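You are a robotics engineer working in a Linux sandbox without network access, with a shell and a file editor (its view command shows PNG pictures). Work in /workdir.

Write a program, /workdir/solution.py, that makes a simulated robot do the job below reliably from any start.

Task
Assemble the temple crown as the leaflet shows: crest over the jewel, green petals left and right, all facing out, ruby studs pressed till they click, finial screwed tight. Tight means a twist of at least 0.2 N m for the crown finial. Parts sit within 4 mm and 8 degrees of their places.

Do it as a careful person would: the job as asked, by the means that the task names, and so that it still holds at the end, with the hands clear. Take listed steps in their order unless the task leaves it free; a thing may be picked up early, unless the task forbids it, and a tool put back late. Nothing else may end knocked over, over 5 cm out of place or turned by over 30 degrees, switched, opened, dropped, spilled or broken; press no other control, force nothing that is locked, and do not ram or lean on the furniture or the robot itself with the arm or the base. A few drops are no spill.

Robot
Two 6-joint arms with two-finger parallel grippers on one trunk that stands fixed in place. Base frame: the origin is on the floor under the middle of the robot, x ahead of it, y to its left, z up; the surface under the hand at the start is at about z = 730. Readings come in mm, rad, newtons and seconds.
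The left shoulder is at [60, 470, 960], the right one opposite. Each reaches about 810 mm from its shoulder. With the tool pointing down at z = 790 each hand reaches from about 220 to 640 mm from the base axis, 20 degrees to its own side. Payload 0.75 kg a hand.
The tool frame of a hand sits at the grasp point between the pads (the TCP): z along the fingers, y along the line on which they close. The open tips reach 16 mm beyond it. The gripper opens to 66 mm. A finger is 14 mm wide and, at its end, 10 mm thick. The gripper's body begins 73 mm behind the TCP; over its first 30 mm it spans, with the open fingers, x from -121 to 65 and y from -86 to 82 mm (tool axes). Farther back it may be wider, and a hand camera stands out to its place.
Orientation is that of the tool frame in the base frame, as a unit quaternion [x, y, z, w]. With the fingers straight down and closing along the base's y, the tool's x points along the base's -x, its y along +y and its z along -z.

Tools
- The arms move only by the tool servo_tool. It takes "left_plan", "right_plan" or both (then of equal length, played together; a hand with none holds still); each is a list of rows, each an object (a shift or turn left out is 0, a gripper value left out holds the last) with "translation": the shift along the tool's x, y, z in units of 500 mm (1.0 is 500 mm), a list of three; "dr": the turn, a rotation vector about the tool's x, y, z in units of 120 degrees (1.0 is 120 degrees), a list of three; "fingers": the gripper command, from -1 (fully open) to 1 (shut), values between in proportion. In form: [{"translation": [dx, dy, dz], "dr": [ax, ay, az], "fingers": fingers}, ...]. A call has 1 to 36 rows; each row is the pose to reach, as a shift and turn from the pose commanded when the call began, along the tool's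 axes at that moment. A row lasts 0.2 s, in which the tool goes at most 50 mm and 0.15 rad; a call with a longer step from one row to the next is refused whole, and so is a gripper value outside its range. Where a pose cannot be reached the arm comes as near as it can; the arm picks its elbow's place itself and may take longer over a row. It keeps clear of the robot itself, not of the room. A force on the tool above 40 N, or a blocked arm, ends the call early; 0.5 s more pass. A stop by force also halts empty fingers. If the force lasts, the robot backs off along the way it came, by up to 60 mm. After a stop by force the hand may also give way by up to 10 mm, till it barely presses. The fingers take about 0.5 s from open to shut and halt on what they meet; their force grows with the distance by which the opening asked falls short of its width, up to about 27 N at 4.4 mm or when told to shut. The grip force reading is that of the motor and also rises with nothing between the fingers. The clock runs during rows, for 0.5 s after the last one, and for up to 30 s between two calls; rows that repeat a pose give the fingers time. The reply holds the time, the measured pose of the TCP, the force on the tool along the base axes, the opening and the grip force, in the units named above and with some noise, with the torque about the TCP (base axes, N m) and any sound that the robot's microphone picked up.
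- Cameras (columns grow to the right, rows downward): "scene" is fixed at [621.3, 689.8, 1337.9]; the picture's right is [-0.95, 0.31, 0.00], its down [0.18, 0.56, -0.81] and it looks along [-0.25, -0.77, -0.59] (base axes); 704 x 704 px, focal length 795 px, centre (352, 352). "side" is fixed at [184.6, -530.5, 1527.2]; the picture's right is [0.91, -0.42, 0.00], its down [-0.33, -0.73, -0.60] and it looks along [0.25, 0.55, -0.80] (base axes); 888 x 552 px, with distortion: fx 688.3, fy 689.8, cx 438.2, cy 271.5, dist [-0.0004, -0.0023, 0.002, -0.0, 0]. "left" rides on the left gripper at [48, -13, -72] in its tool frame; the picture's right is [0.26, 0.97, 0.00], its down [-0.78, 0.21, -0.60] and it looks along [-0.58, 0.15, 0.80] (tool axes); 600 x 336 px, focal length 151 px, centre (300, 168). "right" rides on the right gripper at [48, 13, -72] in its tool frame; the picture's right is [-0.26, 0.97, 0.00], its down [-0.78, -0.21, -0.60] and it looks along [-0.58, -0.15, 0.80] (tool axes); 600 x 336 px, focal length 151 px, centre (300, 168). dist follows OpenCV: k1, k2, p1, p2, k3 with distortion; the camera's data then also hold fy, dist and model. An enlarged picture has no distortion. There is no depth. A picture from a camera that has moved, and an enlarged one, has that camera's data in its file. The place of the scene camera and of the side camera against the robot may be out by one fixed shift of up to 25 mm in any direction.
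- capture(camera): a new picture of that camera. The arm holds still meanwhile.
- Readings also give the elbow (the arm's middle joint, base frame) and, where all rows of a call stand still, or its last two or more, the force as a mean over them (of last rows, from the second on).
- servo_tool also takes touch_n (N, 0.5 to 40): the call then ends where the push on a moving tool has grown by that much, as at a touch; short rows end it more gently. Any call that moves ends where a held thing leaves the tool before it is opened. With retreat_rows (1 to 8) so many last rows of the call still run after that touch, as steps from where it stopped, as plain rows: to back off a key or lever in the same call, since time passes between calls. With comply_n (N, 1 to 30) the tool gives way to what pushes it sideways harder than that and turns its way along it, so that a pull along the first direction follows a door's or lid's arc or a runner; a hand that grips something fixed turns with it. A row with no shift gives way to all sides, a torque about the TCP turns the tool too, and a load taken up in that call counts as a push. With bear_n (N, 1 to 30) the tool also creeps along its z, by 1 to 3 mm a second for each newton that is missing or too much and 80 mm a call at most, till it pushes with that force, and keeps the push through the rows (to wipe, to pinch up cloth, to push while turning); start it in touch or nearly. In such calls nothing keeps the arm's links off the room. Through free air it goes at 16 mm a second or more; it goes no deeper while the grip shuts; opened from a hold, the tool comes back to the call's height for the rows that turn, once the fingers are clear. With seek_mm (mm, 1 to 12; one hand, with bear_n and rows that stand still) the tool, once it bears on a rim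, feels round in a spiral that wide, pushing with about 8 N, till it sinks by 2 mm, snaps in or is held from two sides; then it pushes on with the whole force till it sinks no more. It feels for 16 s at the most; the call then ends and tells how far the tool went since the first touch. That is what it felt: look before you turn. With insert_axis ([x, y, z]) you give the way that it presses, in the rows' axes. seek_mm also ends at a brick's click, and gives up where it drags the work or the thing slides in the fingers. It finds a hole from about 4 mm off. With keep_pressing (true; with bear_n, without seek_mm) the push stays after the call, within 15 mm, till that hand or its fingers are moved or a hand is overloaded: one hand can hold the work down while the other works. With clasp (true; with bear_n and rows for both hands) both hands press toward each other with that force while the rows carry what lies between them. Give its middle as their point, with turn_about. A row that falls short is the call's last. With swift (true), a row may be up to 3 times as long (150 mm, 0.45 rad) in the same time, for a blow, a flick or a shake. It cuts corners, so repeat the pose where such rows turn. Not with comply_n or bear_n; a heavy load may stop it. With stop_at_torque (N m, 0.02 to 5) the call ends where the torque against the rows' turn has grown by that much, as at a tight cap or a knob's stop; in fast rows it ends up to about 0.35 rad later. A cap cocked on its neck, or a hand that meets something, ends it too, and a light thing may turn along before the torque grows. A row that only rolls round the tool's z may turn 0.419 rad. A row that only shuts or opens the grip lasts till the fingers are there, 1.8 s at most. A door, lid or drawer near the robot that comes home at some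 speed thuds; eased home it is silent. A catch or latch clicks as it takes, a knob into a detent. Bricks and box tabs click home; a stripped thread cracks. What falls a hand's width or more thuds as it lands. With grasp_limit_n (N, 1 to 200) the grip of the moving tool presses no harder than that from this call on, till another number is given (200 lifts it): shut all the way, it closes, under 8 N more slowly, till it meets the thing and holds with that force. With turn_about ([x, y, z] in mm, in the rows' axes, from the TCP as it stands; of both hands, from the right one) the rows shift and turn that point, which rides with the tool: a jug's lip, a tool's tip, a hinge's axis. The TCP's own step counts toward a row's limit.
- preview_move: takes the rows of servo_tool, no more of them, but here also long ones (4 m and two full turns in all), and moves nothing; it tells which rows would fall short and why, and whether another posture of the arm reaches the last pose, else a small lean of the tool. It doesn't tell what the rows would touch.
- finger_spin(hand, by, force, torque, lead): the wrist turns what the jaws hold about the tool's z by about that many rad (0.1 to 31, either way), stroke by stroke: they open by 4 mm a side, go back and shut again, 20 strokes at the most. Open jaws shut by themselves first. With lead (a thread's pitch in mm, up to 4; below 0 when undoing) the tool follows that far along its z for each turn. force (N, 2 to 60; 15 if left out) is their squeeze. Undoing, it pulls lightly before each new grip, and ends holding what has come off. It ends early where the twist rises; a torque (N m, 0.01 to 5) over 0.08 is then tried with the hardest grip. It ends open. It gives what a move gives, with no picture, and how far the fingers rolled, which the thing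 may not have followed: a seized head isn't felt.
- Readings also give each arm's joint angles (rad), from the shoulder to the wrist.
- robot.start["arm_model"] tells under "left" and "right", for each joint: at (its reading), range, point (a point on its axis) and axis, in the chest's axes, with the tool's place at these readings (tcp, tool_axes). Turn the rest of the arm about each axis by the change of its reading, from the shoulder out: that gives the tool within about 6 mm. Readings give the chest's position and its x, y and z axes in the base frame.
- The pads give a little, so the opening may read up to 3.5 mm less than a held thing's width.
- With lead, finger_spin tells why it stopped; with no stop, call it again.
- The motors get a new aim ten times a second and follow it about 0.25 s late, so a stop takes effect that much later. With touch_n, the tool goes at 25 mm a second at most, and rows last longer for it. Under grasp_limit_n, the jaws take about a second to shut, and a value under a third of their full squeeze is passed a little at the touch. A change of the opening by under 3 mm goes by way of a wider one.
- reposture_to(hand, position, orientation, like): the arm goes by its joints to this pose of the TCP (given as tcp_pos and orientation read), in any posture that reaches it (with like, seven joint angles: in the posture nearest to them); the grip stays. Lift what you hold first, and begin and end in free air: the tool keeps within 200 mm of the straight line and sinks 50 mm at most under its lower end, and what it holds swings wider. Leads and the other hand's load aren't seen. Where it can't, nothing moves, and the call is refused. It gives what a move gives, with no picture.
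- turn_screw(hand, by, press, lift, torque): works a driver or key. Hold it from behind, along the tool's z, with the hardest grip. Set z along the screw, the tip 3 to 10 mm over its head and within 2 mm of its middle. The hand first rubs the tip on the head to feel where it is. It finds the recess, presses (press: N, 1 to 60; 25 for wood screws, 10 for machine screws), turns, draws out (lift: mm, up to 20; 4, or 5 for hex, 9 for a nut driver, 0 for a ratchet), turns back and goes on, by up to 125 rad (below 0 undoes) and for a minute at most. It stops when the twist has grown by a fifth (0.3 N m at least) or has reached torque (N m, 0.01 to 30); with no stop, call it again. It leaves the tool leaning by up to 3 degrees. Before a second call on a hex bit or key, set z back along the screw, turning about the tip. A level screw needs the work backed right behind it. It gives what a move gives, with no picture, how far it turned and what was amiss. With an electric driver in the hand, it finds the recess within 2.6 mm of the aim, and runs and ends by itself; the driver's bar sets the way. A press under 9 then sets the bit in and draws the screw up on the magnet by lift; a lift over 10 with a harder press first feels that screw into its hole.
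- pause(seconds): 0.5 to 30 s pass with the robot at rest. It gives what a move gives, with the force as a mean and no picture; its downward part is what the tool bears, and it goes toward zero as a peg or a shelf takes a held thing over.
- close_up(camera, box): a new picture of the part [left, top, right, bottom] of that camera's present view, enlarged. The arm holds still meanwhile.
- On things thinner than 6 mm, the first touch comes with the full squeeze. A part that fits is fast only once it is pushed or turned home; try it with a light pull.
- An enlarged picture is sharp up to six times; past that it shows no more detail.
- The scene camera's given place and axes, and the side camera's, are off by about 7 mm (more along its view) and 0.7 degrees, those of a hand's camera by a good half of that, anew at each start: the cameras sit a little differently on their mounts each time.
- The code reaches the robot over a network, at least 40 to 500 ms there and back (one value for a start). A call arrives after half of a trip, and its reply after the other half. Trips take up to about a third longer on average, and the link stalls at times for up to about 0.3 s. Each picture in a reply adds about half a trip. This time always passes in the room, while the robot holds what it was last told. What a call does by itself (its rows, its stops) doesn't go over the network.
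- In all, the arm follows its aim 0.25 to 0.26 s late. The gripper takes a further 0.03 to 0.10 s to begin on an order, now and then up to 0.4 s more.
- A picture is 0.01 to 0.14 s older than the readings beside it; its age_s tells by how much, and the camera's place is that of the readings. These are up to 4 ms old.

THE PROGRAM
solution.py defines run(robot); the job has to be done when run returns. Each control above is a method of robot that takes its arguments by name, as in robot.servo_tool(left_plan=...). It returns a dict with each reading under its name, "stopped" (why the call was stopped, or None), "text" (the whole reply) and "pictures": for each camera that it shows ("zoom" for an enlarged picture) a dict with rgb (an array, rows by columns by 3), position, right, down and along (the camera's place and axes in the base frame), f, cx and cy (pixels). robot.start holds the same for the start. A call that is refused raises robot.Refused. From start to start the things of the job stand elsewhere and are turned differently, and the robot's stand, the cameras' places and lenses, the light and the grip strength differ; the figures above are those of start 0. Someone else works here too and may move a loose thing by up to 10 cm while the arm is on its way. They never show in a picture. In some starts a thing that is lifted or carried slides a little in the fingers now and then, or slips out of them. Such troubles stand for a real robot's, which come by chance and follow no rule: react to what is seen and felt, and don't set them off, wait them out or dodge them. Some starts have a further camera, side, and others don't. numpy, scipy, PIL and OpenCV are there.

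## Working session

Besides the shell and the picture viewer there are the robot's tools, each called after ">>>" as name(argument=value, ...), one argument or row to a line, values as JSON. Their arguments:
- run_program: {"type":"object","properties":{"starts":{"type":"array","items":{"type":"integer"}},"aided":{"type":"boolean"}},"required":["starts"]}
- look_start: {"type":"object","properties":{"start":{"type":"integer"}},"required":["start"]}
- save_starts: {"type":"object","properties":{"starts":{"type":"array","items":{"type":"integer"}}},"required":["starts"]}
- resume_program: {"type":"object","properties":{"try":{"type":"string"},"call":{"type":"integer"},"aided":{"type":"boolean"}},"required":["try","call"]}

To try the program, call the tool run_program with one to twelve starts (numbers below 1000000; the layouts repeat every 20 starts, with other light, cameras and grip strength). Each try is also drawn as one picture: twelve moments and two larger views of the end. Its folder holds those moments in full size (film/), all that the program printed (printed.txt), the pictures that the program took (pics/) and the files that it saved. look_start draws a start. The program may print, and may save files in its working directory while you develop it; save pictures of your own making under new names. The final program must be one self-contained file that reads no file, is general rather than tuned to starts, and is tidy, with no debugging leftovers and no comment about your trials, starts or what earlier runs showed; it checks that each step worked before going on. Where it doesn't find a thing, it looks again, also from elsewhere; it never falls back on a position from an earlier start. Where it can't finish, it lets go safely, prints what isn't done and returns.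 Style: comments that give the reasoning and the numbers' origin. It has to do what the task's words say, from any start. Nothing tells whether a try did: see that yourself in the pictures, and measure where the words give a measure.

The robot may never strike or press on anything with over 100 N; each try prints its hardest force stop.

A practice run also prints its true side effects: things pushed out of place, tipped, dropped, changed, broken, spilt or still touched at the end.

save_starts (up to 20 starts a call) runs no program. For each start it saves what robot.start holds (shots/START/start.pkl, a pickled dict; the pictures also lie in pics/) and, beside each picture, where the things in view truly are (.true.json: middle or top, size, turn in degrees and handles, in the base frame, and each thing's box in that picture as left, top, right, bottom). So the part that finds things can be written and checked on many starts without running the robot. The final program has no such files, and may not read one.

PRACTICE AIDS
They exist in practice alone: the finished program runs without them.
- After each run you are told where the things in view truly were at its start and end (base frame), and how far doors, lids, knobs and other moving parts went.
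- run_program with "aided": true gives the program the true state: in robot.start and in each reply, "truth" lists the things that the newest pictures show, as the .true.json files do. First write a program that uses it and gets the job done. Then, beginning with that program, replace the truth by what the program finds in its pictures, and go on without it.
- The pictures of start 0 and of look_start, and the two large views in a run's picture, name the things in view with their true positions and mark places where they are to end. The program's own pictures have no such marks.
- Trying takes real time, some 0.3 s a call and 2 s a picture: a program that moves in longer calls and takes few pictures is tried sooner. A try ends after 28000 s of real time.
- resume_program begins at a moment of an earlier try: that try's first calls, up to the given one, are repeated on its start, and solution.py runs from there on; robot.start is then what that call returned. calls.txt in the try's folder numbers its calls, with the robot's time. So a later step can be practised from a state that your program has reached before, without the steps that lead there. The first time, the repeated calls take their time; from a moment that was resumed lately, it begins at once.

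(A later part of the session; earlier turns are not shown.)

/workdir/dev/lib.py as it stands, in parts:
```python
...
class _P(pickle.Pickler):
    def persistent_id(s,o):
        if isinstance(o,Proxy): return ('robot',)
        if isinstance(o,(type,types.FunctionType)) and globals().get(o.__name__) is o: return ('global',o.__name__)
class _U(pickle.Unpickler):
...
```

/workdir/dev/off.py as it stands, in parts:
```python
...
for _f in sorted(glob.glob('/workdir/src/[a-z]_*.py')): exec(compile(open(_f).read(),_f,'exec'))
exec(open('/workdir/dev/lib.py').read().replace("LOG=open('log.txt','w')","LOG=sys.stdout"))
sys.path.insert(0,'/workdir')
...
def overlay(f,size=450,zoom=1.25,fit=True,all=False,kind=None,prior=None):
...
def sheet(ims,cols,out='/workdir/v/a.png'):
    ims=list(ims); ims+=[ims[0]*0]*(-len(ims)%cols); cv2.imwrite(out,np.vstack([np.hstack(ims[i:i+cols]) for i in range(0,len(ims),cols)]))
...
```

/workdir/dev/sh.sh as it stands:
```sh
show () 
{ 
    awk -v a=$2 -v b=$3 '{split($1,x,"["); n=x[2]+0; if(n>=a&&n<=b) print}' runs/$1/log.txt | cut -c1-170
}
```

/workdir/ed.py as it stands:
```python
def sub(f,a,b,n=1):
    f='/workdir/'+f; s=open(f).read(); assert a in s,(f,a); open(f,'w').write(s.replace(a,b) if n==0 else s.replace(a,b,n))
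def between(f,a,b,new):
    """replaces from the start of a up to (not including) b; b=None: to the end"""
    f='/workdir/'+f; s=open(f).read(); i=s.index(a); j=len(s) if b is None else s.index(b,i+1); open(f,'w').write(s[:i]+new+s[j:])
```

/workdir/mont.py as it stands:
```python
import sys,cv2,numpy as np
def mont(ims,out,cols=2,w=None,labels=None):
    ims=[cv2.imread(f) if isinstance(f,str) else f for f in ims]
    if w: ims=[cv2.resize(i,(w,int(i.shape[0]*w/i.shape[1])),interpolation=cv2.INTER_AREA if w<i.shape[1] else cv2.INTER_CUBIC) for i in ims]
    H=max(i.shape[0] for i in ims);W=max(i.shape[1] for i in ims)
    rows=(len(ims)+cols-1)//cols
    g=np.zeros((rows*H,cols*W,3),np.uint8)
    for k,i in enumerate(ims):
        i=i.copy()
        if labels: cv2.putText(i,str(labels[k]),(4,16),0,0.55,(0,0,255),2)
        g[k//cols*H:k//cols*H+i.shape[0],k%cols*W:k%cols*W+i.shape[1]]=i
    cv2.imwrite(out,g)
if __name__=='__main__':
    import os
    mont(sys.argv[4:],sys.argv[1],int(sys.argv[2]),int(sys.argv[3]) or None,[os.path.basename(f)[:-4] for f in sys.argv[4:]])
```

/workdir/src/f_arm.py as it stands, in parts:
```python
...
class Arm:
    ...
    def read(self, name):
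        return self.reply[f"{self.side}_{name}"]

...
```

```bash
cd /workdir
python3 - <<'E'
from ed import *
sub('dev/lib.py',"        if isinstance(o,(type,","        if isinstance(o,Kind):\n            for k,v in globals().items():\n                if v is o and k.isupper(): return ('global',k)\n        if isinstance(o,(type,")
E
source dev/sh.sh; show 016_start41 286 367 | grep -vE "fit (base|wide)" | awk '!/fit/ || $8>0.4' | cut -c1-140 | head -30;  show 016_start14 143 202 | awk '!/fit/ || $9>0.4' | cut -c1-140 | head; cat > t18.py <<'E'
exec(open('dev/off.py').read())
fs=sorted(glob.glob('runs/016_start41/p0299*'))+sorted(glob.glob('runs/016_start41/p0367*'))+sorted(glob.glob('runs/016_start14/p0181*'))+sorted(glob.glob('runs/016_start1/p0231*'))
sheet([overlay(f,400,1.8,fit=False) for f in fs],4)
E
rm -f v/a.png; python3 t18.py
```

```text
[286 466]   fit green petal 1 v 94 0.73 [ 0.3 -0.5  1. ] [ 0.  -0.8 -0.1]
[289 470]   descend [ 0.3 -1.3 21.8] -> [ 0.7  0.3 -0.5] in 3 turn [ 0.4 -0.1 -0.5]
[290 472]   grip 0 w 3.1 f 26.9 moved [-0.5 -0.5 -0.3]
[299 485]   fit green petal 2 v 51 0.24 [-1.  -0.2  0.5] [2.4 2.  0.5]
[299 485]   fit green petal 2 v 64 0.34 [-7.3  0.4  0.5] [ 2.2 11.2  0.3]
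[299 485]   fit green petal 2 v 40 0.17 [ 7.5  0.3 -0.4] [  0.2 -13.4   3. ]
[299 485]   fit green petal 2 v 64 0.35 [-14.    0.5   0.7] [ 2.5 24.2  1. ]
[299 485]   fit green petal 2 v 70 0.28 [13.3 -0.7  5.7] [ -0.1 -26.5  -3.7]
[299 485]   fit green petal 2 v 29 0.19 [-19.5  -0.4   5.8] [ 0.  35.7 -0.4]
[299 485]   fit green petal 2 v 36 0.13 [19.6 -0.3  7. ] [  0.1 -37.3   1.2]
[299 485]   fit green petal 2 v 79 0.41 [-0.5  0.6 -6.7] [2.5 0.9 2.2]
[299 485]   fit green petal 2 v 75 0.38 [-7.9  1.9 -7.2] [ 3.7 16.8  1.6]
[299 485]   fit green petal 2 v 145 0.67 [ 7.6 -0.7 -8.3] [ -0.9 -12.8  -2.3]
[307 495]   fit green petal 3 v 140 0.66 [-0.8 -0.2 -1.5] [0.2 3.  2.6]
[313 505]   descend [-2.   0.2 29.2] -> [-0.7  0.3 14.8] in 6 turn [ 0.2  0.1 -0.2]
[316 509]   sink to 11 False [ 2.   2.  14.2] in 3 F [-0.3, -0.7, 6.5]
[317 510]    nudge 5 [ 2.9  2.5 13.8] F [1.1, 0.3, 8.5] w 2.9
[326 522]   descend [ 2.6  1.4 24.9] -> [ 0.8  1.  14.2] in 6 turn [ 0.3 -0.5  0.6]
[329 525]   sink to 11 False [ 2.8  3.5 14. ] in 3 F [-0.4, -2.5, 6.9]
[330 527]    nudge 5 [ 4.5  3.3 13.3] F [-0.1, -3.8, 10.3] w 2.9
[341 540]   fit green petal 2 v 52 0.26 [-0.7  0.1 -0. ] [ 1.  -2.6  0.3]
[341 540]   fit green petal 2 v 189 0.94 [-8.8 -0.3  1.2] [-0.2 17.5 -1.5]
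[350 550]   fit green petal 3 v 226 0.82 [-0.1  0.1 -0.2] [0.  0.2 0.3]
[356 559]   descend [-1.   1.7 28.7] -> [ 0.4  0.  15.1] in 6 turn [ 0.1  0.1 -0.1]
[359 563]   sink to 11 False [-0.   1.3 12.3] in 3 F [-2.4, -2.0, 7.1]
[360 564]    nudge 5 [-0.4 -0.5  5.1] F [-0.3, -0.1, 1.2] w 3.0
[361 566]   sink to -4 False [ 1.8  0.2 -0.2] in 1 F [-2.1, -1.2, 7.1]
[363 569]   grip 12.0 w 11.8 f 0.0 moved [ 0.8 -0.1  0.5]
[367 575] TROUBLE the green petal isn't where it should be
[367 575]   truth [([349.0, -28.0, 796.0], -1.0, 0)] model [349.  -29.1 796.4] base [ 6.5 -1. ] 0.5360039669044683 []
[143 207]   fit round tier 1 v 151 0.76 [-0.2 -0.  -0. ] [-0.3  0.7  1.3]
[168 231]   descend [-1.2 -1.1 24.9] -> [ 0.5 -0.3  5. ] in 25 turn [ 1.3 -0.1  0.1]
[169 232]   grip 0 w 52.7 f 33.0 moved [-0.7  0.7  0.1]
[170 233]   grip 66.0 w 66.0 f 0.0 moved [ 0.  -0.6 -1.4]
[181 256]   fit base 2 v 512 0.75 [ 0.1  0.7 -0. ] [0.  0.1 0.1]
[181 256]   fit wide tier 2 v 347 0.75 [-0.2 -0.3  0.3] [ 0.1 -0.  -0.2]
[181 256]   fit round tier 2 v 213 0.64 [-0.6 -1.2 -3.9] [-0.2  0.6  0.6]
[181 256]   fit round tier 2 v 153 0.47 [ 1.2  1.1 -4.5] [ 6.6 -4.  -0.5]
[181 256]   fit round tier 2 v 140 0.42 [-1.6 -3.3 -3.2] [-8.7  4.   0.5]
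[186 263]   descend [-0.6 -1.8 90.3] -> [-0.4 -0.2 79.7] in 5 turn [-0.1 -0.3 -0.2]
```

View /workdir/v/a.png

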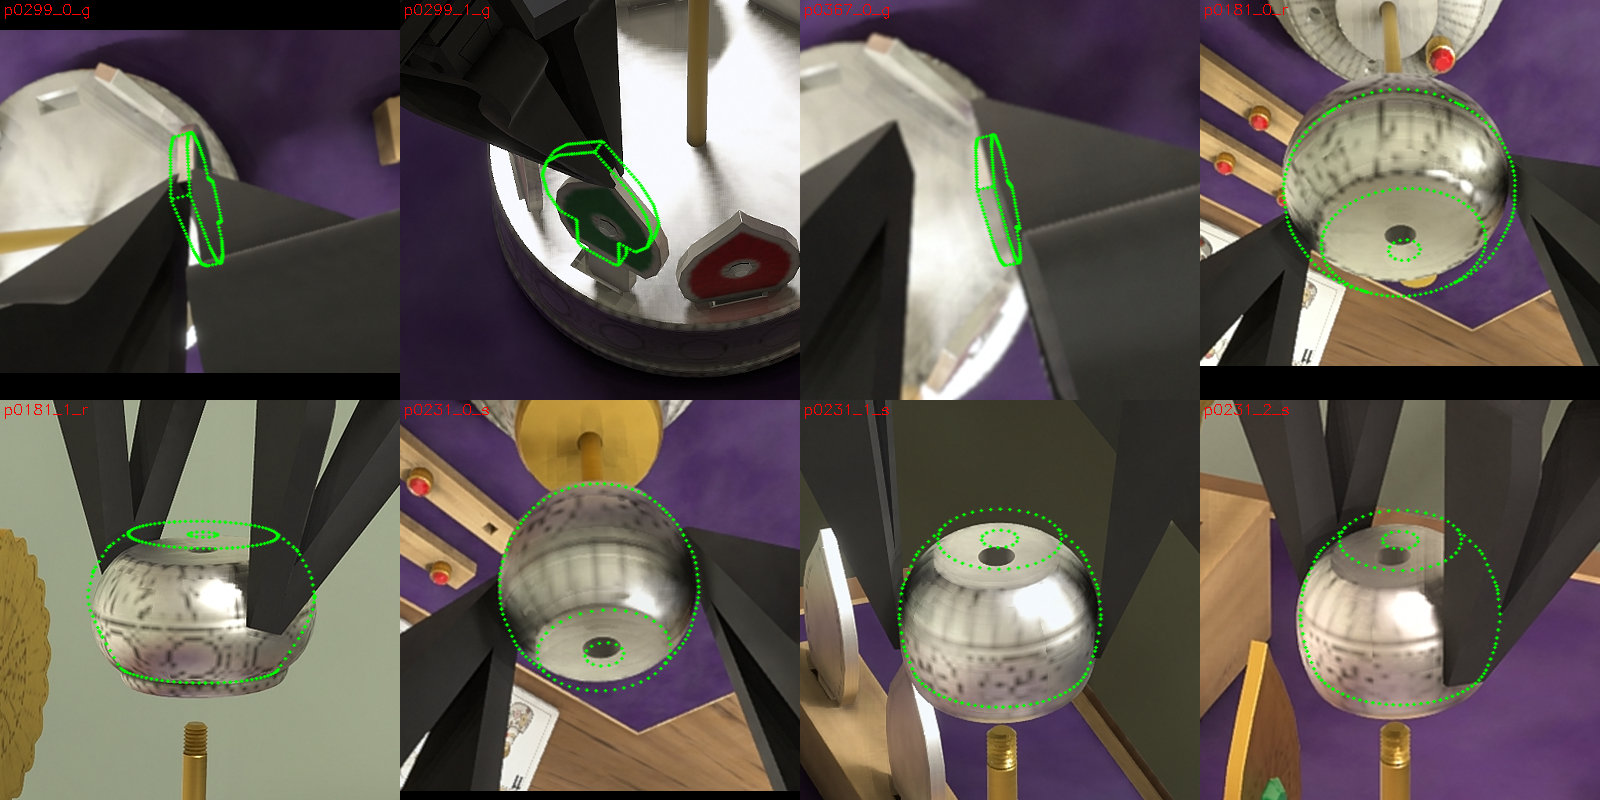

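```bash
cd /workdir; wc -l src/*.py dev/*.py; cat build.sh
```

```text
   121 src/a_geom.py
   192 src/b_vision.py
   107 src/c_shape.py
   110 src/d_tray.py
    24 src/e_hand.py
   302 src/f_arm.py
   128 src/g_parts.py
   144 src/h_plan.py
   188 src/i_room.py
    76 src/j_finder.py
   160 src/l_handling.py
   102 src/m_carry.py
    40 dev/hooks.py
    84 dev/lib.py
    32 dev/mock.py
    85 dev/off.py
    17 dev/patch.py
    48 dev/x1.py
    31 dev/x2.py
    23 dev/x3.py
   120 dev/x4.py
    26 dev/x5.py
    43 dev/x6.py
    14 dev/x7.py
    41 dev/x8.py
    26 dev/x9.py
  2284 total
#!/bin/bash
# build.sh [tail file]: concatenates the sources (and a development tail) into solution.py
cd /workdir
python3 - "$@" <<'P'
import sys,glob
parts=[open(f).read().strip('\n') for f in sorted(glob.glob('src/[a-z]_*.py'))+sys.argv[1:]]
open('solution.py','w').write('\n\n\n'.join(parts)+'\n')
P
python3 -m py_compile solution.py
```

```bash
cd /workdir; cat src/a_geom.py src/b_vision.py
```

```text
"""Assembles the temple crown in the order of its leaflet.

All work is done in the tray frame: its origin is on the mat under the spindle, x points from the
jewel to the halo slot, z up; lengths are in mm.  The readings of the arms are off by degrees, so
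each arm first calibrates itself by looking at the tray, whose measures are known.
"""
import copy
import itertools
import re

import cv2
import numpy as np
from scipy.optimize import least_squares
from scipy.sparse.csgraph import dijkstra
from scipy.spatial import ConvexHull
from scipy.spatial.transform import Rotation

X, Y, Z = np.eye(3)
DEG = np.pi / 180


class Trouble(Exception):
    """A step didn't come out as it should."""


# ---------------------------------------------------------------------------------------------
# Poses: 4 x 4 matrices
# ---------------------------------------------------------------------------------------------

def unit(v):
    return v / np.maximum(np.linalg.norm(v, axis=-1, keepdims=True), 1e-9)


def norm(v):
    return float(np.linalg.norm(v))


def rot(v):
    return cv2.Rodrigues(np.asarray(v, float))[0]


def rotvec(R):
    return Rotation.from_matrix(R).as_rotvec()


def plane_turn(a, i, j):
    """Rotations by the angles a (one or many) that carry axis i toward axis j."""
    R = np.zeros(np.shape(a) + (3, 3)) + np.eye(3)
    R[..., i, i] = R[..., j, j] = np.cos(a)
    R[..., j, i], R[..., i, j] = np.sin(a), -np.sin(a)
    return R


def rx(a):
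    return plane_turn(a, 1, 2)


def ry(a):
    return plane_turn(a, 2, 0)


def rz(a):
    return plane_turn(a, 0, 1)


def pose(p=(0, 0, 0), R=np.eye(3)):
    T = np.zeros(np.broadcast_shapes(np.shape(p)[:-1], R.shape[:-2]) + (4, 4))
    T[..., :3, :3], T[..., :3, 3], T[..., 3, 3] = R, p, 1
    return T


def small(x):
    """The pose for a shift x[:3] and a rotation vector x[3:6]."""
    return pose(x[:3], rot(x[3:6]))


def inv(T):
    R = np.swapaxes(T[..., :3, :3], -1, -2)
    return pose(-(R @ T[..., :3, 3:])[..., 0], R)


def apply(T, P):
    return np.asarray(P, float) @ T[:3, :3].T + T[:3, 3]


def shifted(T, d):
    return pose(T[..., :3, 3] + d, T[..., :3, :3])


def turned(T, w, about):
    """T after a turn by the rotation vector w about a point."""
    R = rot(w)
    return pose(about + R @ (T[:3, 3] - about), R @ T[:3, :3])


def gap(A, B):
    """Shift and rotation vector that lead from A to B, along the outer axes."""
    turn = B[..., :3, :3] @ np.swapaxes(A[..., :3, :3], -1, -2)
    return np.concatenate([B[..., :3, 3] - A[..., :3, 3], rotvec(turn)], -1)


def between(A, B, t):
    d = gap(A, B) * t
    return pose(A[:3, 3] + d[:3], rot(d[3:]) @ A[:3, :3])


def heading(a):
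    return np.stack([np.cos(a), np.sin(a), np.zeros_like(a)], -1)


def leaning(yaw, lean):
    """Tool axes with the closing line level and the camera toward `yaw`.

    A positive lean moves the wrist toward the camera's side, which brings the camera down."""
    return rz(yaw) @ ry(lean) @ np.diag([1.0, -1, -1])


def wrap(a, period=2 * np.pi):
    return (a + period / 2) % period - period / 2


# ---------------------------------------------------------------------------------------------
# Pictures and the fitting of outlines to them
# ---------------------------------------------------------------------------------------------

class View:
    """A picture with the pose T of its camera (x right, y down, z along the view)."""

    def __init__(self, picture, T=None):
        self.rgb = np.asarray(picture["rgb"])
        self.solids = []  # (owner, shape, pose) of all that may stand in the way of sight
        u, _, vt = np.linalg.svd(np.array([picture[k] for k in ("right", "down", "along")]).T)
        self.told = pose(picture["position"], u @ vt)
        self.T = self.told if T is None else T
        self.f = picture["f"]
        self.c = np.array([picture["cx"], picture["cy"]]) - 0.5  # pixel centres are whole numbers
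        self.size = np.array(self.rgb.shape[1::-1])

    @property
    def eye(self):
        return self.T[:3, 3]

    def at(self, T):
        other = copy.copy(self)
        other.T = T
        return other

    def local(self, P):
        return (np.asarray(P, float) - self.eye) @ self.T[:3, :3]

    def project(self, P):
        d = self.local(P)
        return d[..., :2] / np.maximum(d[..., 2:], 1e-3) * self.f + self.c

    def ray(self, u):
        u = (np.asarray(u, float) - self.c) / self.f
        return np.concatenate([u, np.ones_like(u[..., :1])], -1) @ self.T[:3, :3].T

    def on_level(self, u, z):
        d = self.ray(u)
        return self.eye + d * (z - self.eye[2]) / np.minimum(d[..., 2:], -1e-6)

    def sees(self, P, margin=3):
        u = self.project(P)
        return (self.local(P)[..., 2] > 10) & np.all((u > margin) & (u < self.size - 1 - margin), -1)

    def shows(self, P, but=(), margin=3):
        """Which points are in the picture and not behind anything, the owners `but` left aside."""
        shown = self.sees(P, margin)
        for owner, shape, T in self.solids:
            if owner not in but and shown.any():
                shown[shown] = ~shape.hides(T, self.eye, P[shown])
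        return shown

    def colours(self, P):
        return sample(self.rgb, self.project(P)[None])[0].astype(np.float32)


def sample(image, u):
    u = u.astype(np.float32)
    return cv2.remap(image, u[..., 0], u[..., 1], cv2.INTER_LINEAR, borderMode=cv2.BORDER_REPLICATE)


def log_colours(rgb):
    """log(red / green) and log(blue / green), which shade leaves alone; +8 calms the dark noise."""
    r, g, b = np.moveaxis(np.log(np.asarray(rgb, np.float32) + 8), -1, 0)
    return r - g, b - g


def ramp(v, low, high):
    return np.clip((v - low) / (high - low), 0, 1)


def purple(rgb):
    """1 on the mat (log colours about 0.4 and 0.7), 0 on wood, gold and white."""
    r, b = log_colours(rgb)
    return ramp(np.minimum(b, 2 * r + 0.1), 0.15, 0.4)


# An outline is an array with a row for each point: place (3), direction of the edge (3), outward
# direction (3), and the kind of edge.
ON_MAT, ANY = 0, 1


def rows(P, along, out, kind):
    P = np.asarray(P, float)
    return np.c_[P, np.broadcast_to(along, P.shape), np.broadcast_to(out, P.shape), np.full(len(P), kind)]


def line(a, b, n, out, kind):
    a, b = np.asarray(a, float), np.asarray(b, float)
    return rows(a + (b - a) * (np.arange(n)[:, None] + 0.5) / n, unit(b - a), out, kind)


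def circle(centre, radius, n, kind):
    a = np.arange(n) * 2 * np.pi / n
    out = np.c_[np.cos(a), np.sin(a), 0 * a]
    return rows(centre + radius * out, np.cross(Z, out), out, kind)


def placed(T, E):
    R = T[:3, :3].T
    return np.c_[apply(T, E[:, :3]), E[:, 3:6] @ R, E[:, 6:9] @ R, E[:, 9]]


def edge_normals(view, E):
    u = view.project(E[:, :3])
    t = unit(view.project(E[:, :3] + 0.05 * E[:, 3:6]) - u)
    n = np.c_[t[:, 1], -t[:, 0]]
    outward = ((view.project(E[:, :3] + 0.05 * E[:, 6:9]) - u) * n).sum(1)
    return u, n * np.where(outward < 0, -1, 1)[:, None]


def find_edges(view, E, reach):
    """Searches across each outline point for its edge: pixel, normal, and whether one was found."""
    u, n = edge_normals(view, E)
    s = np.arange(-reach - 3, reach + 3.01, 0.5)
    image = view.rgb.astype(np.float32)
    across = u[:, None] + s[:, None] * n[:, None]
    along = np.c_[-n[:, 1], n[:, 0]][:, None]
    profile = sum(sample(image, across + k * along) for k in (-1, 0, 1)) / 3
    fall = np.zeros_like(profile)
    fall[:, 1:-1] = profile[:, :-2] - profile[:, 2:]
    mat = purple(profile)
    meets_mat = np.zeros_like(mat)
    meets_mat[:, 4:-4] = mat[:, 8:] * (1 - mat[:, :-8]) * (profile[:, :-8, 0] > profile[:, 8:, 0])
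    on_mat = E[:, 9:] == ON_MAT
    strength = np.where(on_mat, fall[..., 1], np.sqrt((fall ** 2).mean(-1)))
    peak = np.zeros_like(strength)
    middle = strength[:, 6:-6]
    peak[:, 6:-6] = np.maximum(middle, 0) * (middle >= strength[:, 5:-7]) * (middle > strength[:, 7:-5])
    peak *= ~on_mat | (meets_mat > 0.4)
    i = (np.sqrt(peak) * np.exp(-0.5 * (s / reach) ** 2)).argmax(1).clip(1, len(s) - 2)
    k = np.arange(len(u))
    a, b, c = (strength[k, i + j] for j in (-1, 0, 1))
    offset = s[i] + 0.5 * np.clip(0.5 * (a - c) / np.minimum(a - 2 * b + c, -1e-6), -0.5, 0.5)
    return u + n * offset[:, None], n, peak[k, i] > 6  # the grain gives steps of up to 6 levels


class Fit:
    """Pose T of a thing, its information (outer axes), and how many outline points agree."""

    def __init__(self, T, information, hits, sought):
        self.T, self.information, self.hits = T, information, hits
        self.share = hits / max(sought, 1)


def fit_outline(views, outline, T, reaches, prior, owners=()):
    """Moves the pose T until outline(eye in the thing's frame) lies on the pictures' edges.

    reaches: how far each round searches, in pixels.  prior: information that holds T where it is.
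    owners: the things that the outline belongs to."""
    start, information, hits, sought = T, prior, 0, 0
    for reach in reaches:
        found, sought = [], 0
        for view in views:
            model = outline(apply(inv(T), view.eye))
            E = placed(T, model)
            seen = view.shows(E[:, :3], owners)
            if seen.any():
                u, n, ok = find_edges(view, E[seen], reach)
                found.append((view, model[seen][ok, :3], u[ok], n[ok]))
                sought += seen.sum()
        if sum(len(f[1]) for f in found) < 6:
            return Fit(T, prior, 0, sought)
        for scale in (reach / 2, reach / 3, reach / 4, reach / 4):
            J, r = [], []
            for view, points, u, n in found:
                P = apply(T, points)
                d = view.local(P)
                slope = np.c_[n, -(n * d[:, :2]).sum(1) / d[:, 2]] * view.f / d[:, 2:] @ view.T[:3, :3].T
                J.append(np.c_[slope, np.cross(P - T[:3, 3], slope)])
                r.append(((u - view.project(P)) * n).sum(1))
            J, r = np.vstack(J), np.concatenate(r)
            weight = 1 / (1 + (r / max(scale, 0.4)) ** 2) / max(scale, 1) ** 2
            information = J.T @ (J * weight[:, None]) + prior
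            step = np.linalg.solve(information, J.T @ (r * weight) - prior @ gap(start, T))
            T = pose(T[:3, 3] + step[:3], rot(step[3:]) @ T[:3, :3])
        hits = int((np.abs(r) < max(1.0, reach / 3)).sum())
    return Fit(T, information, hits, sought)


def belief(mm, degrees):
    """Information for a pose that is known to so many mm and degrees (one value or three each)."""
    return np.diag(1 / np.r_[np.ones(3) * mm, np.ones(3) * np.asarray(degrees) * DEG] ** 2)


def belief_for(T, information, frame):
    """Information for the pose T, from one that is given in the axes and about the origin of a frame."""
    back = frame[:3, :3].T
    lever = np.cross(np.eye(3), frame[:3, 3] - T[:3, 3]).T
    M = np.block([[back, back @ lever], [np.zeros((3, 3)), back]])
    return M.T @ information @ M
```

```bash
cd /workdir; cat src/c_shape.py src/d_tray.py src/e_hand.py
```

```text
# ---------------------------------------------------------------------------------------------
# Shapes: unions of convex pieces, which give outlines, hide things and stand in the way
# ---------------------------------------------------------------------------------------------

def box(x, y, z):
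    return np.array(list(itertools.product(x, y, z)), float)


def plate(profile, thickness=4.0):
    """Corners of a flat piece across x, from (half width, z) pairs."""
    return np.vstack([box((-thickness / 2, thickness / 2), (-w, w), [z]) for w, z in profile])


def lathe(profile, sides=40):
    """Corners of a piece that is round about z, from (radius, z) pairs."""
    return np.vstack([r * heading(np.arange(sides) * 2 * np.pi / sides) + z * Z for r, z in profile])


def depth_outside(planes, P):
    """How far points are outside a convex piece (a little less off its edges); below 0 inside."""
    return (P @ planes[:, :3].T + planes[:, 3]).max(-1)


def passage(planes, start, way):
    """Where the lines start + t * way enter and leave a convex piece; they miss it unless in this order."""
    speed = way @ planes[:, :3].T
    speed = np.where(np.abs(speed) < 1e-9, 1e-9, speed)
    t = -(start @ planes[:, :3].T + planes[:, 3]) / speed
    return np.where(speed < 0, t, -np.inf).max(-1), np.where(speed > 0, t, np.inf).min(-1)


def crosses(planes, eye, P):
    """Which sight lines from the eye to the points go through a convex piece."""
    enters, leaves = passage(planes, eye, P - eye)
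    return np.maximum(enters, 0) < np.minimum(leaves, 1)


def scatter(triangles, spacing):
    """Points all over these triangles."""
    points = []
    for corners in triangles:
        n = int(np.ptp(corners, axis=0).max() / spacing) + 1
        points.append(np.array([(i, j, n - i - j) for i in range(n + 1) for j in range(n + 1 - i)]) @ corners / n)
    return np.vstack(points)


class Shape:
    """pieces: corner points of each convex piece.  marks: outline rows of holes and slots in faces
    that look along +z, or along -z where they lie at the very bottom.  spacing: of the outline's
    points.  blur: how far beyond its model the real thing may hide something."""

    def __init__(self, pieces, marks=np.zeros((0, 10)), spacing=2.0, blur=0.5):
        self.pieces, self.planes, self.marks, self.blur = pieces, [], marks, blur
        edges, faces, owners, surface = [], [], [], []
        for index, corners in enumerate(pieces):
            hull = ConvexHull(corners)
            self.planes.append(np.unique(hull.equations.round(4), axis=0))
            for i, k in itertools.product(range(len(hull.simplices)), range(3)):
                j = hull.neighbors[i, k]
                a, b = corners[np.delete(hull.simplices[i], k)]
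                n1, n2 = hull.equations[[i, j], :3]
                if i < j and n1 @ n2 < 0.9999:
                    count = int(norm(b - a) / spacing) + 1
                    edges.append(line(a, b, count, unit(n1 + n2), ANY))
                    faces += [(n1, n2)] * count
                    owners += [index] * count
            surface.append(scatter(corners[hull.simplices], 2 * spacing))
        edges, faces, owners = np.vstack(edges), np.array(faces), np.array(owners)
        # An edge that runs along or into another piece isn't one of the whole.
        free = np.all([(owners == i) | (depth_outside(planes, edges[:, :3]) > 0.2)
                       for i, planes in enumerate(self.planes)], 0)
        self.edges, self.faces, self.owners = edges[free], faces[free], owners[free]
        self.sharp = (self.faces[:, 0] * self.faces[:, 1]).sum(1) < np.cos(35 * DEG)
        points = np.vstack(pieces + surface)
        self.points = points[np.unique((points / (2 * spacing)).round(), axis=0, return_index=True)[1]]
        self.low, self.high = points.min(0), points.max(0)
        self.middle = (self.low + self.high) / 2
        self.radius = np.linalg.norm(points - self.middle, axis=1).max()

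    def outline(self, eye):
        """The contour, the sharp edges and the marks that show from there."""
        facing = np.einsum("nij,nj->ni", self.faces, eye - self.edges[:, :3]) > 0
        shown = (facing[:, 0] != facing[:, 1]) | (facing[:, 0] & self.sharp)
        up = np.where(self.marks[:, 2] > self.low[2], 1, -1)
        marks = self.marks[up * unit(eye - self.marks[:, :3])[:, 2] > 0.15]
        E, owners = np.vstack([self.edges[shown], marks]), np.r_[self.owners[shown], [-1] * len(marks)]
        for i, planes in enumerate(self.planes if len(self.planes) > 1 else ()):
            seen = (owners == i) | ~crosses(planes + [0, 0, 0, 0.1], eye, E[:, :3])
            E, owners = E[seen], owners[seen]
        return E

    def hides(self, T, eye, P):
        """Which points the shape at the pose T hides from the eye."""
        back = inv(T)
        eye, P = apply(back, eye), apply(back, P)
        way, middle = unit(P - eye), self.middle - eye
        near = np.flatnonzero(middle @ middle - (way @ middle) ** 2 < (self.radius + self.blur) ** 2)
        hidden = np.zeros(len(P), bool)
        for planes in self.planes if len(near) else ():
            # Stopping 3 mm short leaves the points in sight that merely lie on the shape.
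            hidden[near] |= crosses(planes - [0, 0, 0, self.blur], eye, P[near] - 3 * way[near])
        return hidden

    def distance(self, P):
        """How far the nearest of these points (in the shape's frame) is from it; 40 mm at most."""
        P = P[np.linalg.norm(P - self.middle, axis=1) < self.radius + 40]
        return min(depth_outside(planes, P).min(initial=40.0) for planes in self.planes)
# ---------------------------------------------------------------------------------------------
# The tray.  All measures come from outlines fitted to many pictures.
# ---------------------------------------------------------------------------------------------

TRAY = "tray"  # as the owner of its racks
BASE_RADIUS, BASE_TOP, SLOT_RADIUS = 62.0, 36.0, 52.0
SPINDLE_RADIUS, SPINDLE_TOP = 3.0, 171.0
MAT = (-119.0, 239.0, -363.6, 363.6)  # x from, x to, y from, y to
TABLE = -15.0                         # the table's level under the mat
MAT_HEIGHT = 730.0 - TABLE            # over the floor
# Racks: middle x, y, half length along x, along y, height.
RACKS = np.array([[-50, -220, 12, 95, 20], [20, -220, 12, 95, 20], [100, -160, 12, 25, 20],
                  [175, -275, 15, 30, 40], [130, 0, 11, 70, 12], [180, 0, 11, 70, 12]], float)
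RACK_SHAPES = [Shape([box((x - hx, x + hx), (y - hy, y + hy), (0, height))], spacing=20, blur=0)
               for x, y, hx, hy, height in RACKS]


def rack_edges():
    """The racks' edges, each with the normals of its two faces."""
    E, faces = [], []
    for x, y, hx, hy, height in RACKS:
        half = np.array([hx, hy, (height - 1) / 2])  # the lowest mm is lost in the mat's shadow
        middle = np.array([x, y, height - half[2]])
        for k, a, b in itertools.product(range(3), (-1, 1), (-1, 1)):
            along, n1, n2 = np.eye(3)[k], a * np.eye(3)[k - 1], b * np.eye(3)[k - 2]
            centre, reach = middle + (n1 + n2) * half, along * (half - 1)
            count = int(half[k] / 3.5) + 1
            E.append(line(centre - reach, centre + reach, count, n1 + n2, ON_MAT))
            faces += [(n1, n2)] * count
    return np.vstack(E), np.array(faces)


def flat_edges():
    """The mat's border, and the mouths of the eight slots (17 x 7 mm)."""
    x0, x1, y0, y1 = MAT
    corners = np.array([[x0, y0, -0.8], [x1, y0, -0.8], [x1, y1, -0.8], [x0, y1, -0.8]])
    border = [line(a, b, int(norm(b - a) / 14), np.cross(Z, unit(b - a)), ON_MAT)
              for a, b in zip(corners, np.roll(corners, -1, 0))]
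    mouth = np.vstack([line([3.5 * s, -7, 0], [3.5 * s, 7, 0], 6, s * X, ANY) for s in (-1, 1)]
                      + [line([-2, 8.5 * s, 0], [2, 8.5 * s, 0], 3, s * Y, ANY) for s in (-1, 1)])
    return np.vstack(border), np.vstack([placed(slot(a), mouth) for a in range(0, 360, 45)])


def slot(degrees):
    """Pose of a leaf that sits in this slot of the base; a leaf shows its face along its own -x."""
    return pose(SLOT_RADIUS * heading(degrees * DEG) + BASE_TOP * Z, rz(degrees * DEG + np.pi))


RACK_EDGES, RACK_FACES = rack_edges()
MAT_BORDER, SLOT_MOUTHS = flat_edges()
BASE_RIM = circle((BASE_TOP - 0.35) * Z, BASE_RADIUS, 90, ON_MAT)


def tray_outline(eye, bare_base=False):
    """What of the tray stands out against the mat; the slots count only while they are empty."""
    facing = np.einsum("nij,nj->ni", RACK_FACES, eye - RACK_EDGES[:, :3]) > 0
    E = [RACK_EDGES[facing[:, 0] != facing[:, 1]], MAT_BORDER]
    if bare_base:
        E += [BASE_RIM[((eye - BASE_RIM[:, :3]) * BASE_RIM[:, 6:9]).sum(1) < -10], SLOT_MOUTHS]
    return np.vstack(E)


def contrast(view, mat, E, cameras):
    """For each camera pose, how many outline points have the mat outside and none inside."""
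    u, n = edge_normals(view, E)
    depth = view.local(E[:, :3])[:, 2:]
    score = 0
    for side in (1, -1):
        P = view.eye + view.ray(u + 2.5 * side * n) * depth
        d = (P - cameras[:, None, :3, 3]) @ cameras[:, :3, :3]
        score = score + side * sample(mat, d[..., :2] / np.maximum(d[..., 2:], 1) * view.f + view.c).sum(1)
    return score


def fit_tray(view, reaches, bare_base=False, prior=belief(30, 10)):
    """The view with its camera where the tray shows it to be, and the fit."""
    fit = fit_outline([view], lambda eye: tray_outline(eye, bare_base), np.eye(4), reaches, prior, [TRAY])
    return view.at(inv(fit.T) @ view.T), fit


def search_tray(view, cameras, bare_base):
    """Like fit_tray, starting from the most promising of many camera poses."""
    E = tray_outline(view.eye)
    E = E[view.shows(E[:, :3], [TRAY], -30)][::2]
    if not len(E):
        return fit_tray(view, [2])
    mat = cv2.GaussianBlur(purple(view.rgb), (0, 0), 1.5)
    score = np.concatenate([contrast(view, mat, E, cameras[i:i + 2000]) for i in range(0, len(cameras), 2000)])
    tries = []
    for _ in range(4):
        best = cameras[score.argmax()]
        tries.append(fit_tray(view.at(best), [7, 6, 5, 4, 3, 2], bare_base))
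        aim = np.linalg.norm(cameras[:, :3, 3] + 300 * cameras[:, :3, 2] - best[:3, 3] - 300 * best[:3, 2], axis=1)
        score[aim < 15] = -np.inf
    return max(tries, key=lambda t: t[1].hits)


def find_tray(view):
    """A fixed camera's view in the tray frame; the tray is sought all over the arms' reach."""
    nominal = pose([370, -20, MAT_HEIGHT])
    best = None
    for yaw in np.arange(-20, 21, 5) * DEG:
        start = view.at(inv(nominal @ pose(R=rz(yaw))) @ view.told)
        cameras = np.array([shifted(start.T, [x, y, 0]) for x in range(-150, 151, 5) for y in range(-200, 201, 5)])
        found = search_tray(start, cameras, True)
        if best is None or found[1].hits > best[1].hits:
            best = found
    return best


# ---------------------------------------------------------------------------------------------
# The hand's shape in the tool frame, measured in pictures that each hand took of the other
# ---------------------------------------------------------------------------------------------

TIP = np.array([3.0, 0, 16])  # the middle of the fingertips' ends, a little toward the camera


def finger(side):
    """The finger on the +y or -y side when shut; the cuts are at z = 16, -35, -52 and -73."""
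    tip, middle = TIP + box((-5, 5), (0, 2.5 * side), [0]), box((-22, 17), (3 * side, 25 * side), [-35])
    root = box((-29, 26), (3 * side, 28 * side), (-52, -73))
    return Shape([np.vstack([tip, middle]), np.vstack([middle, root])], blur=2.5)


FINGERS = {side: finger(side) for side in (1, -1)}
# The fingers' rail and its plate, the two camera housings, and the wrist.
HAND_BODY = Shape([box((-22, 22), (-86, 86), (-73, -105)), box((-36, 36), (-50, 50), (-95, -105)),
                   box((-121, -30), (-25, 25), (-93, -160)), box((30, 65), (-25, 25), (-70, -105)),
                   box((-40, 40), (-45, 45), (-100, -235))], spacing=5, blur=10)
LINK = Shape([box((-35, 35), (-35, 35), (-30, 330))], spacing=15, blur=10)  # upper arm or forearm


def finger_points(width):
    return np.vstack([shape.points + side * width / 2 * Y for side, shape in FINGERS.items()])
```

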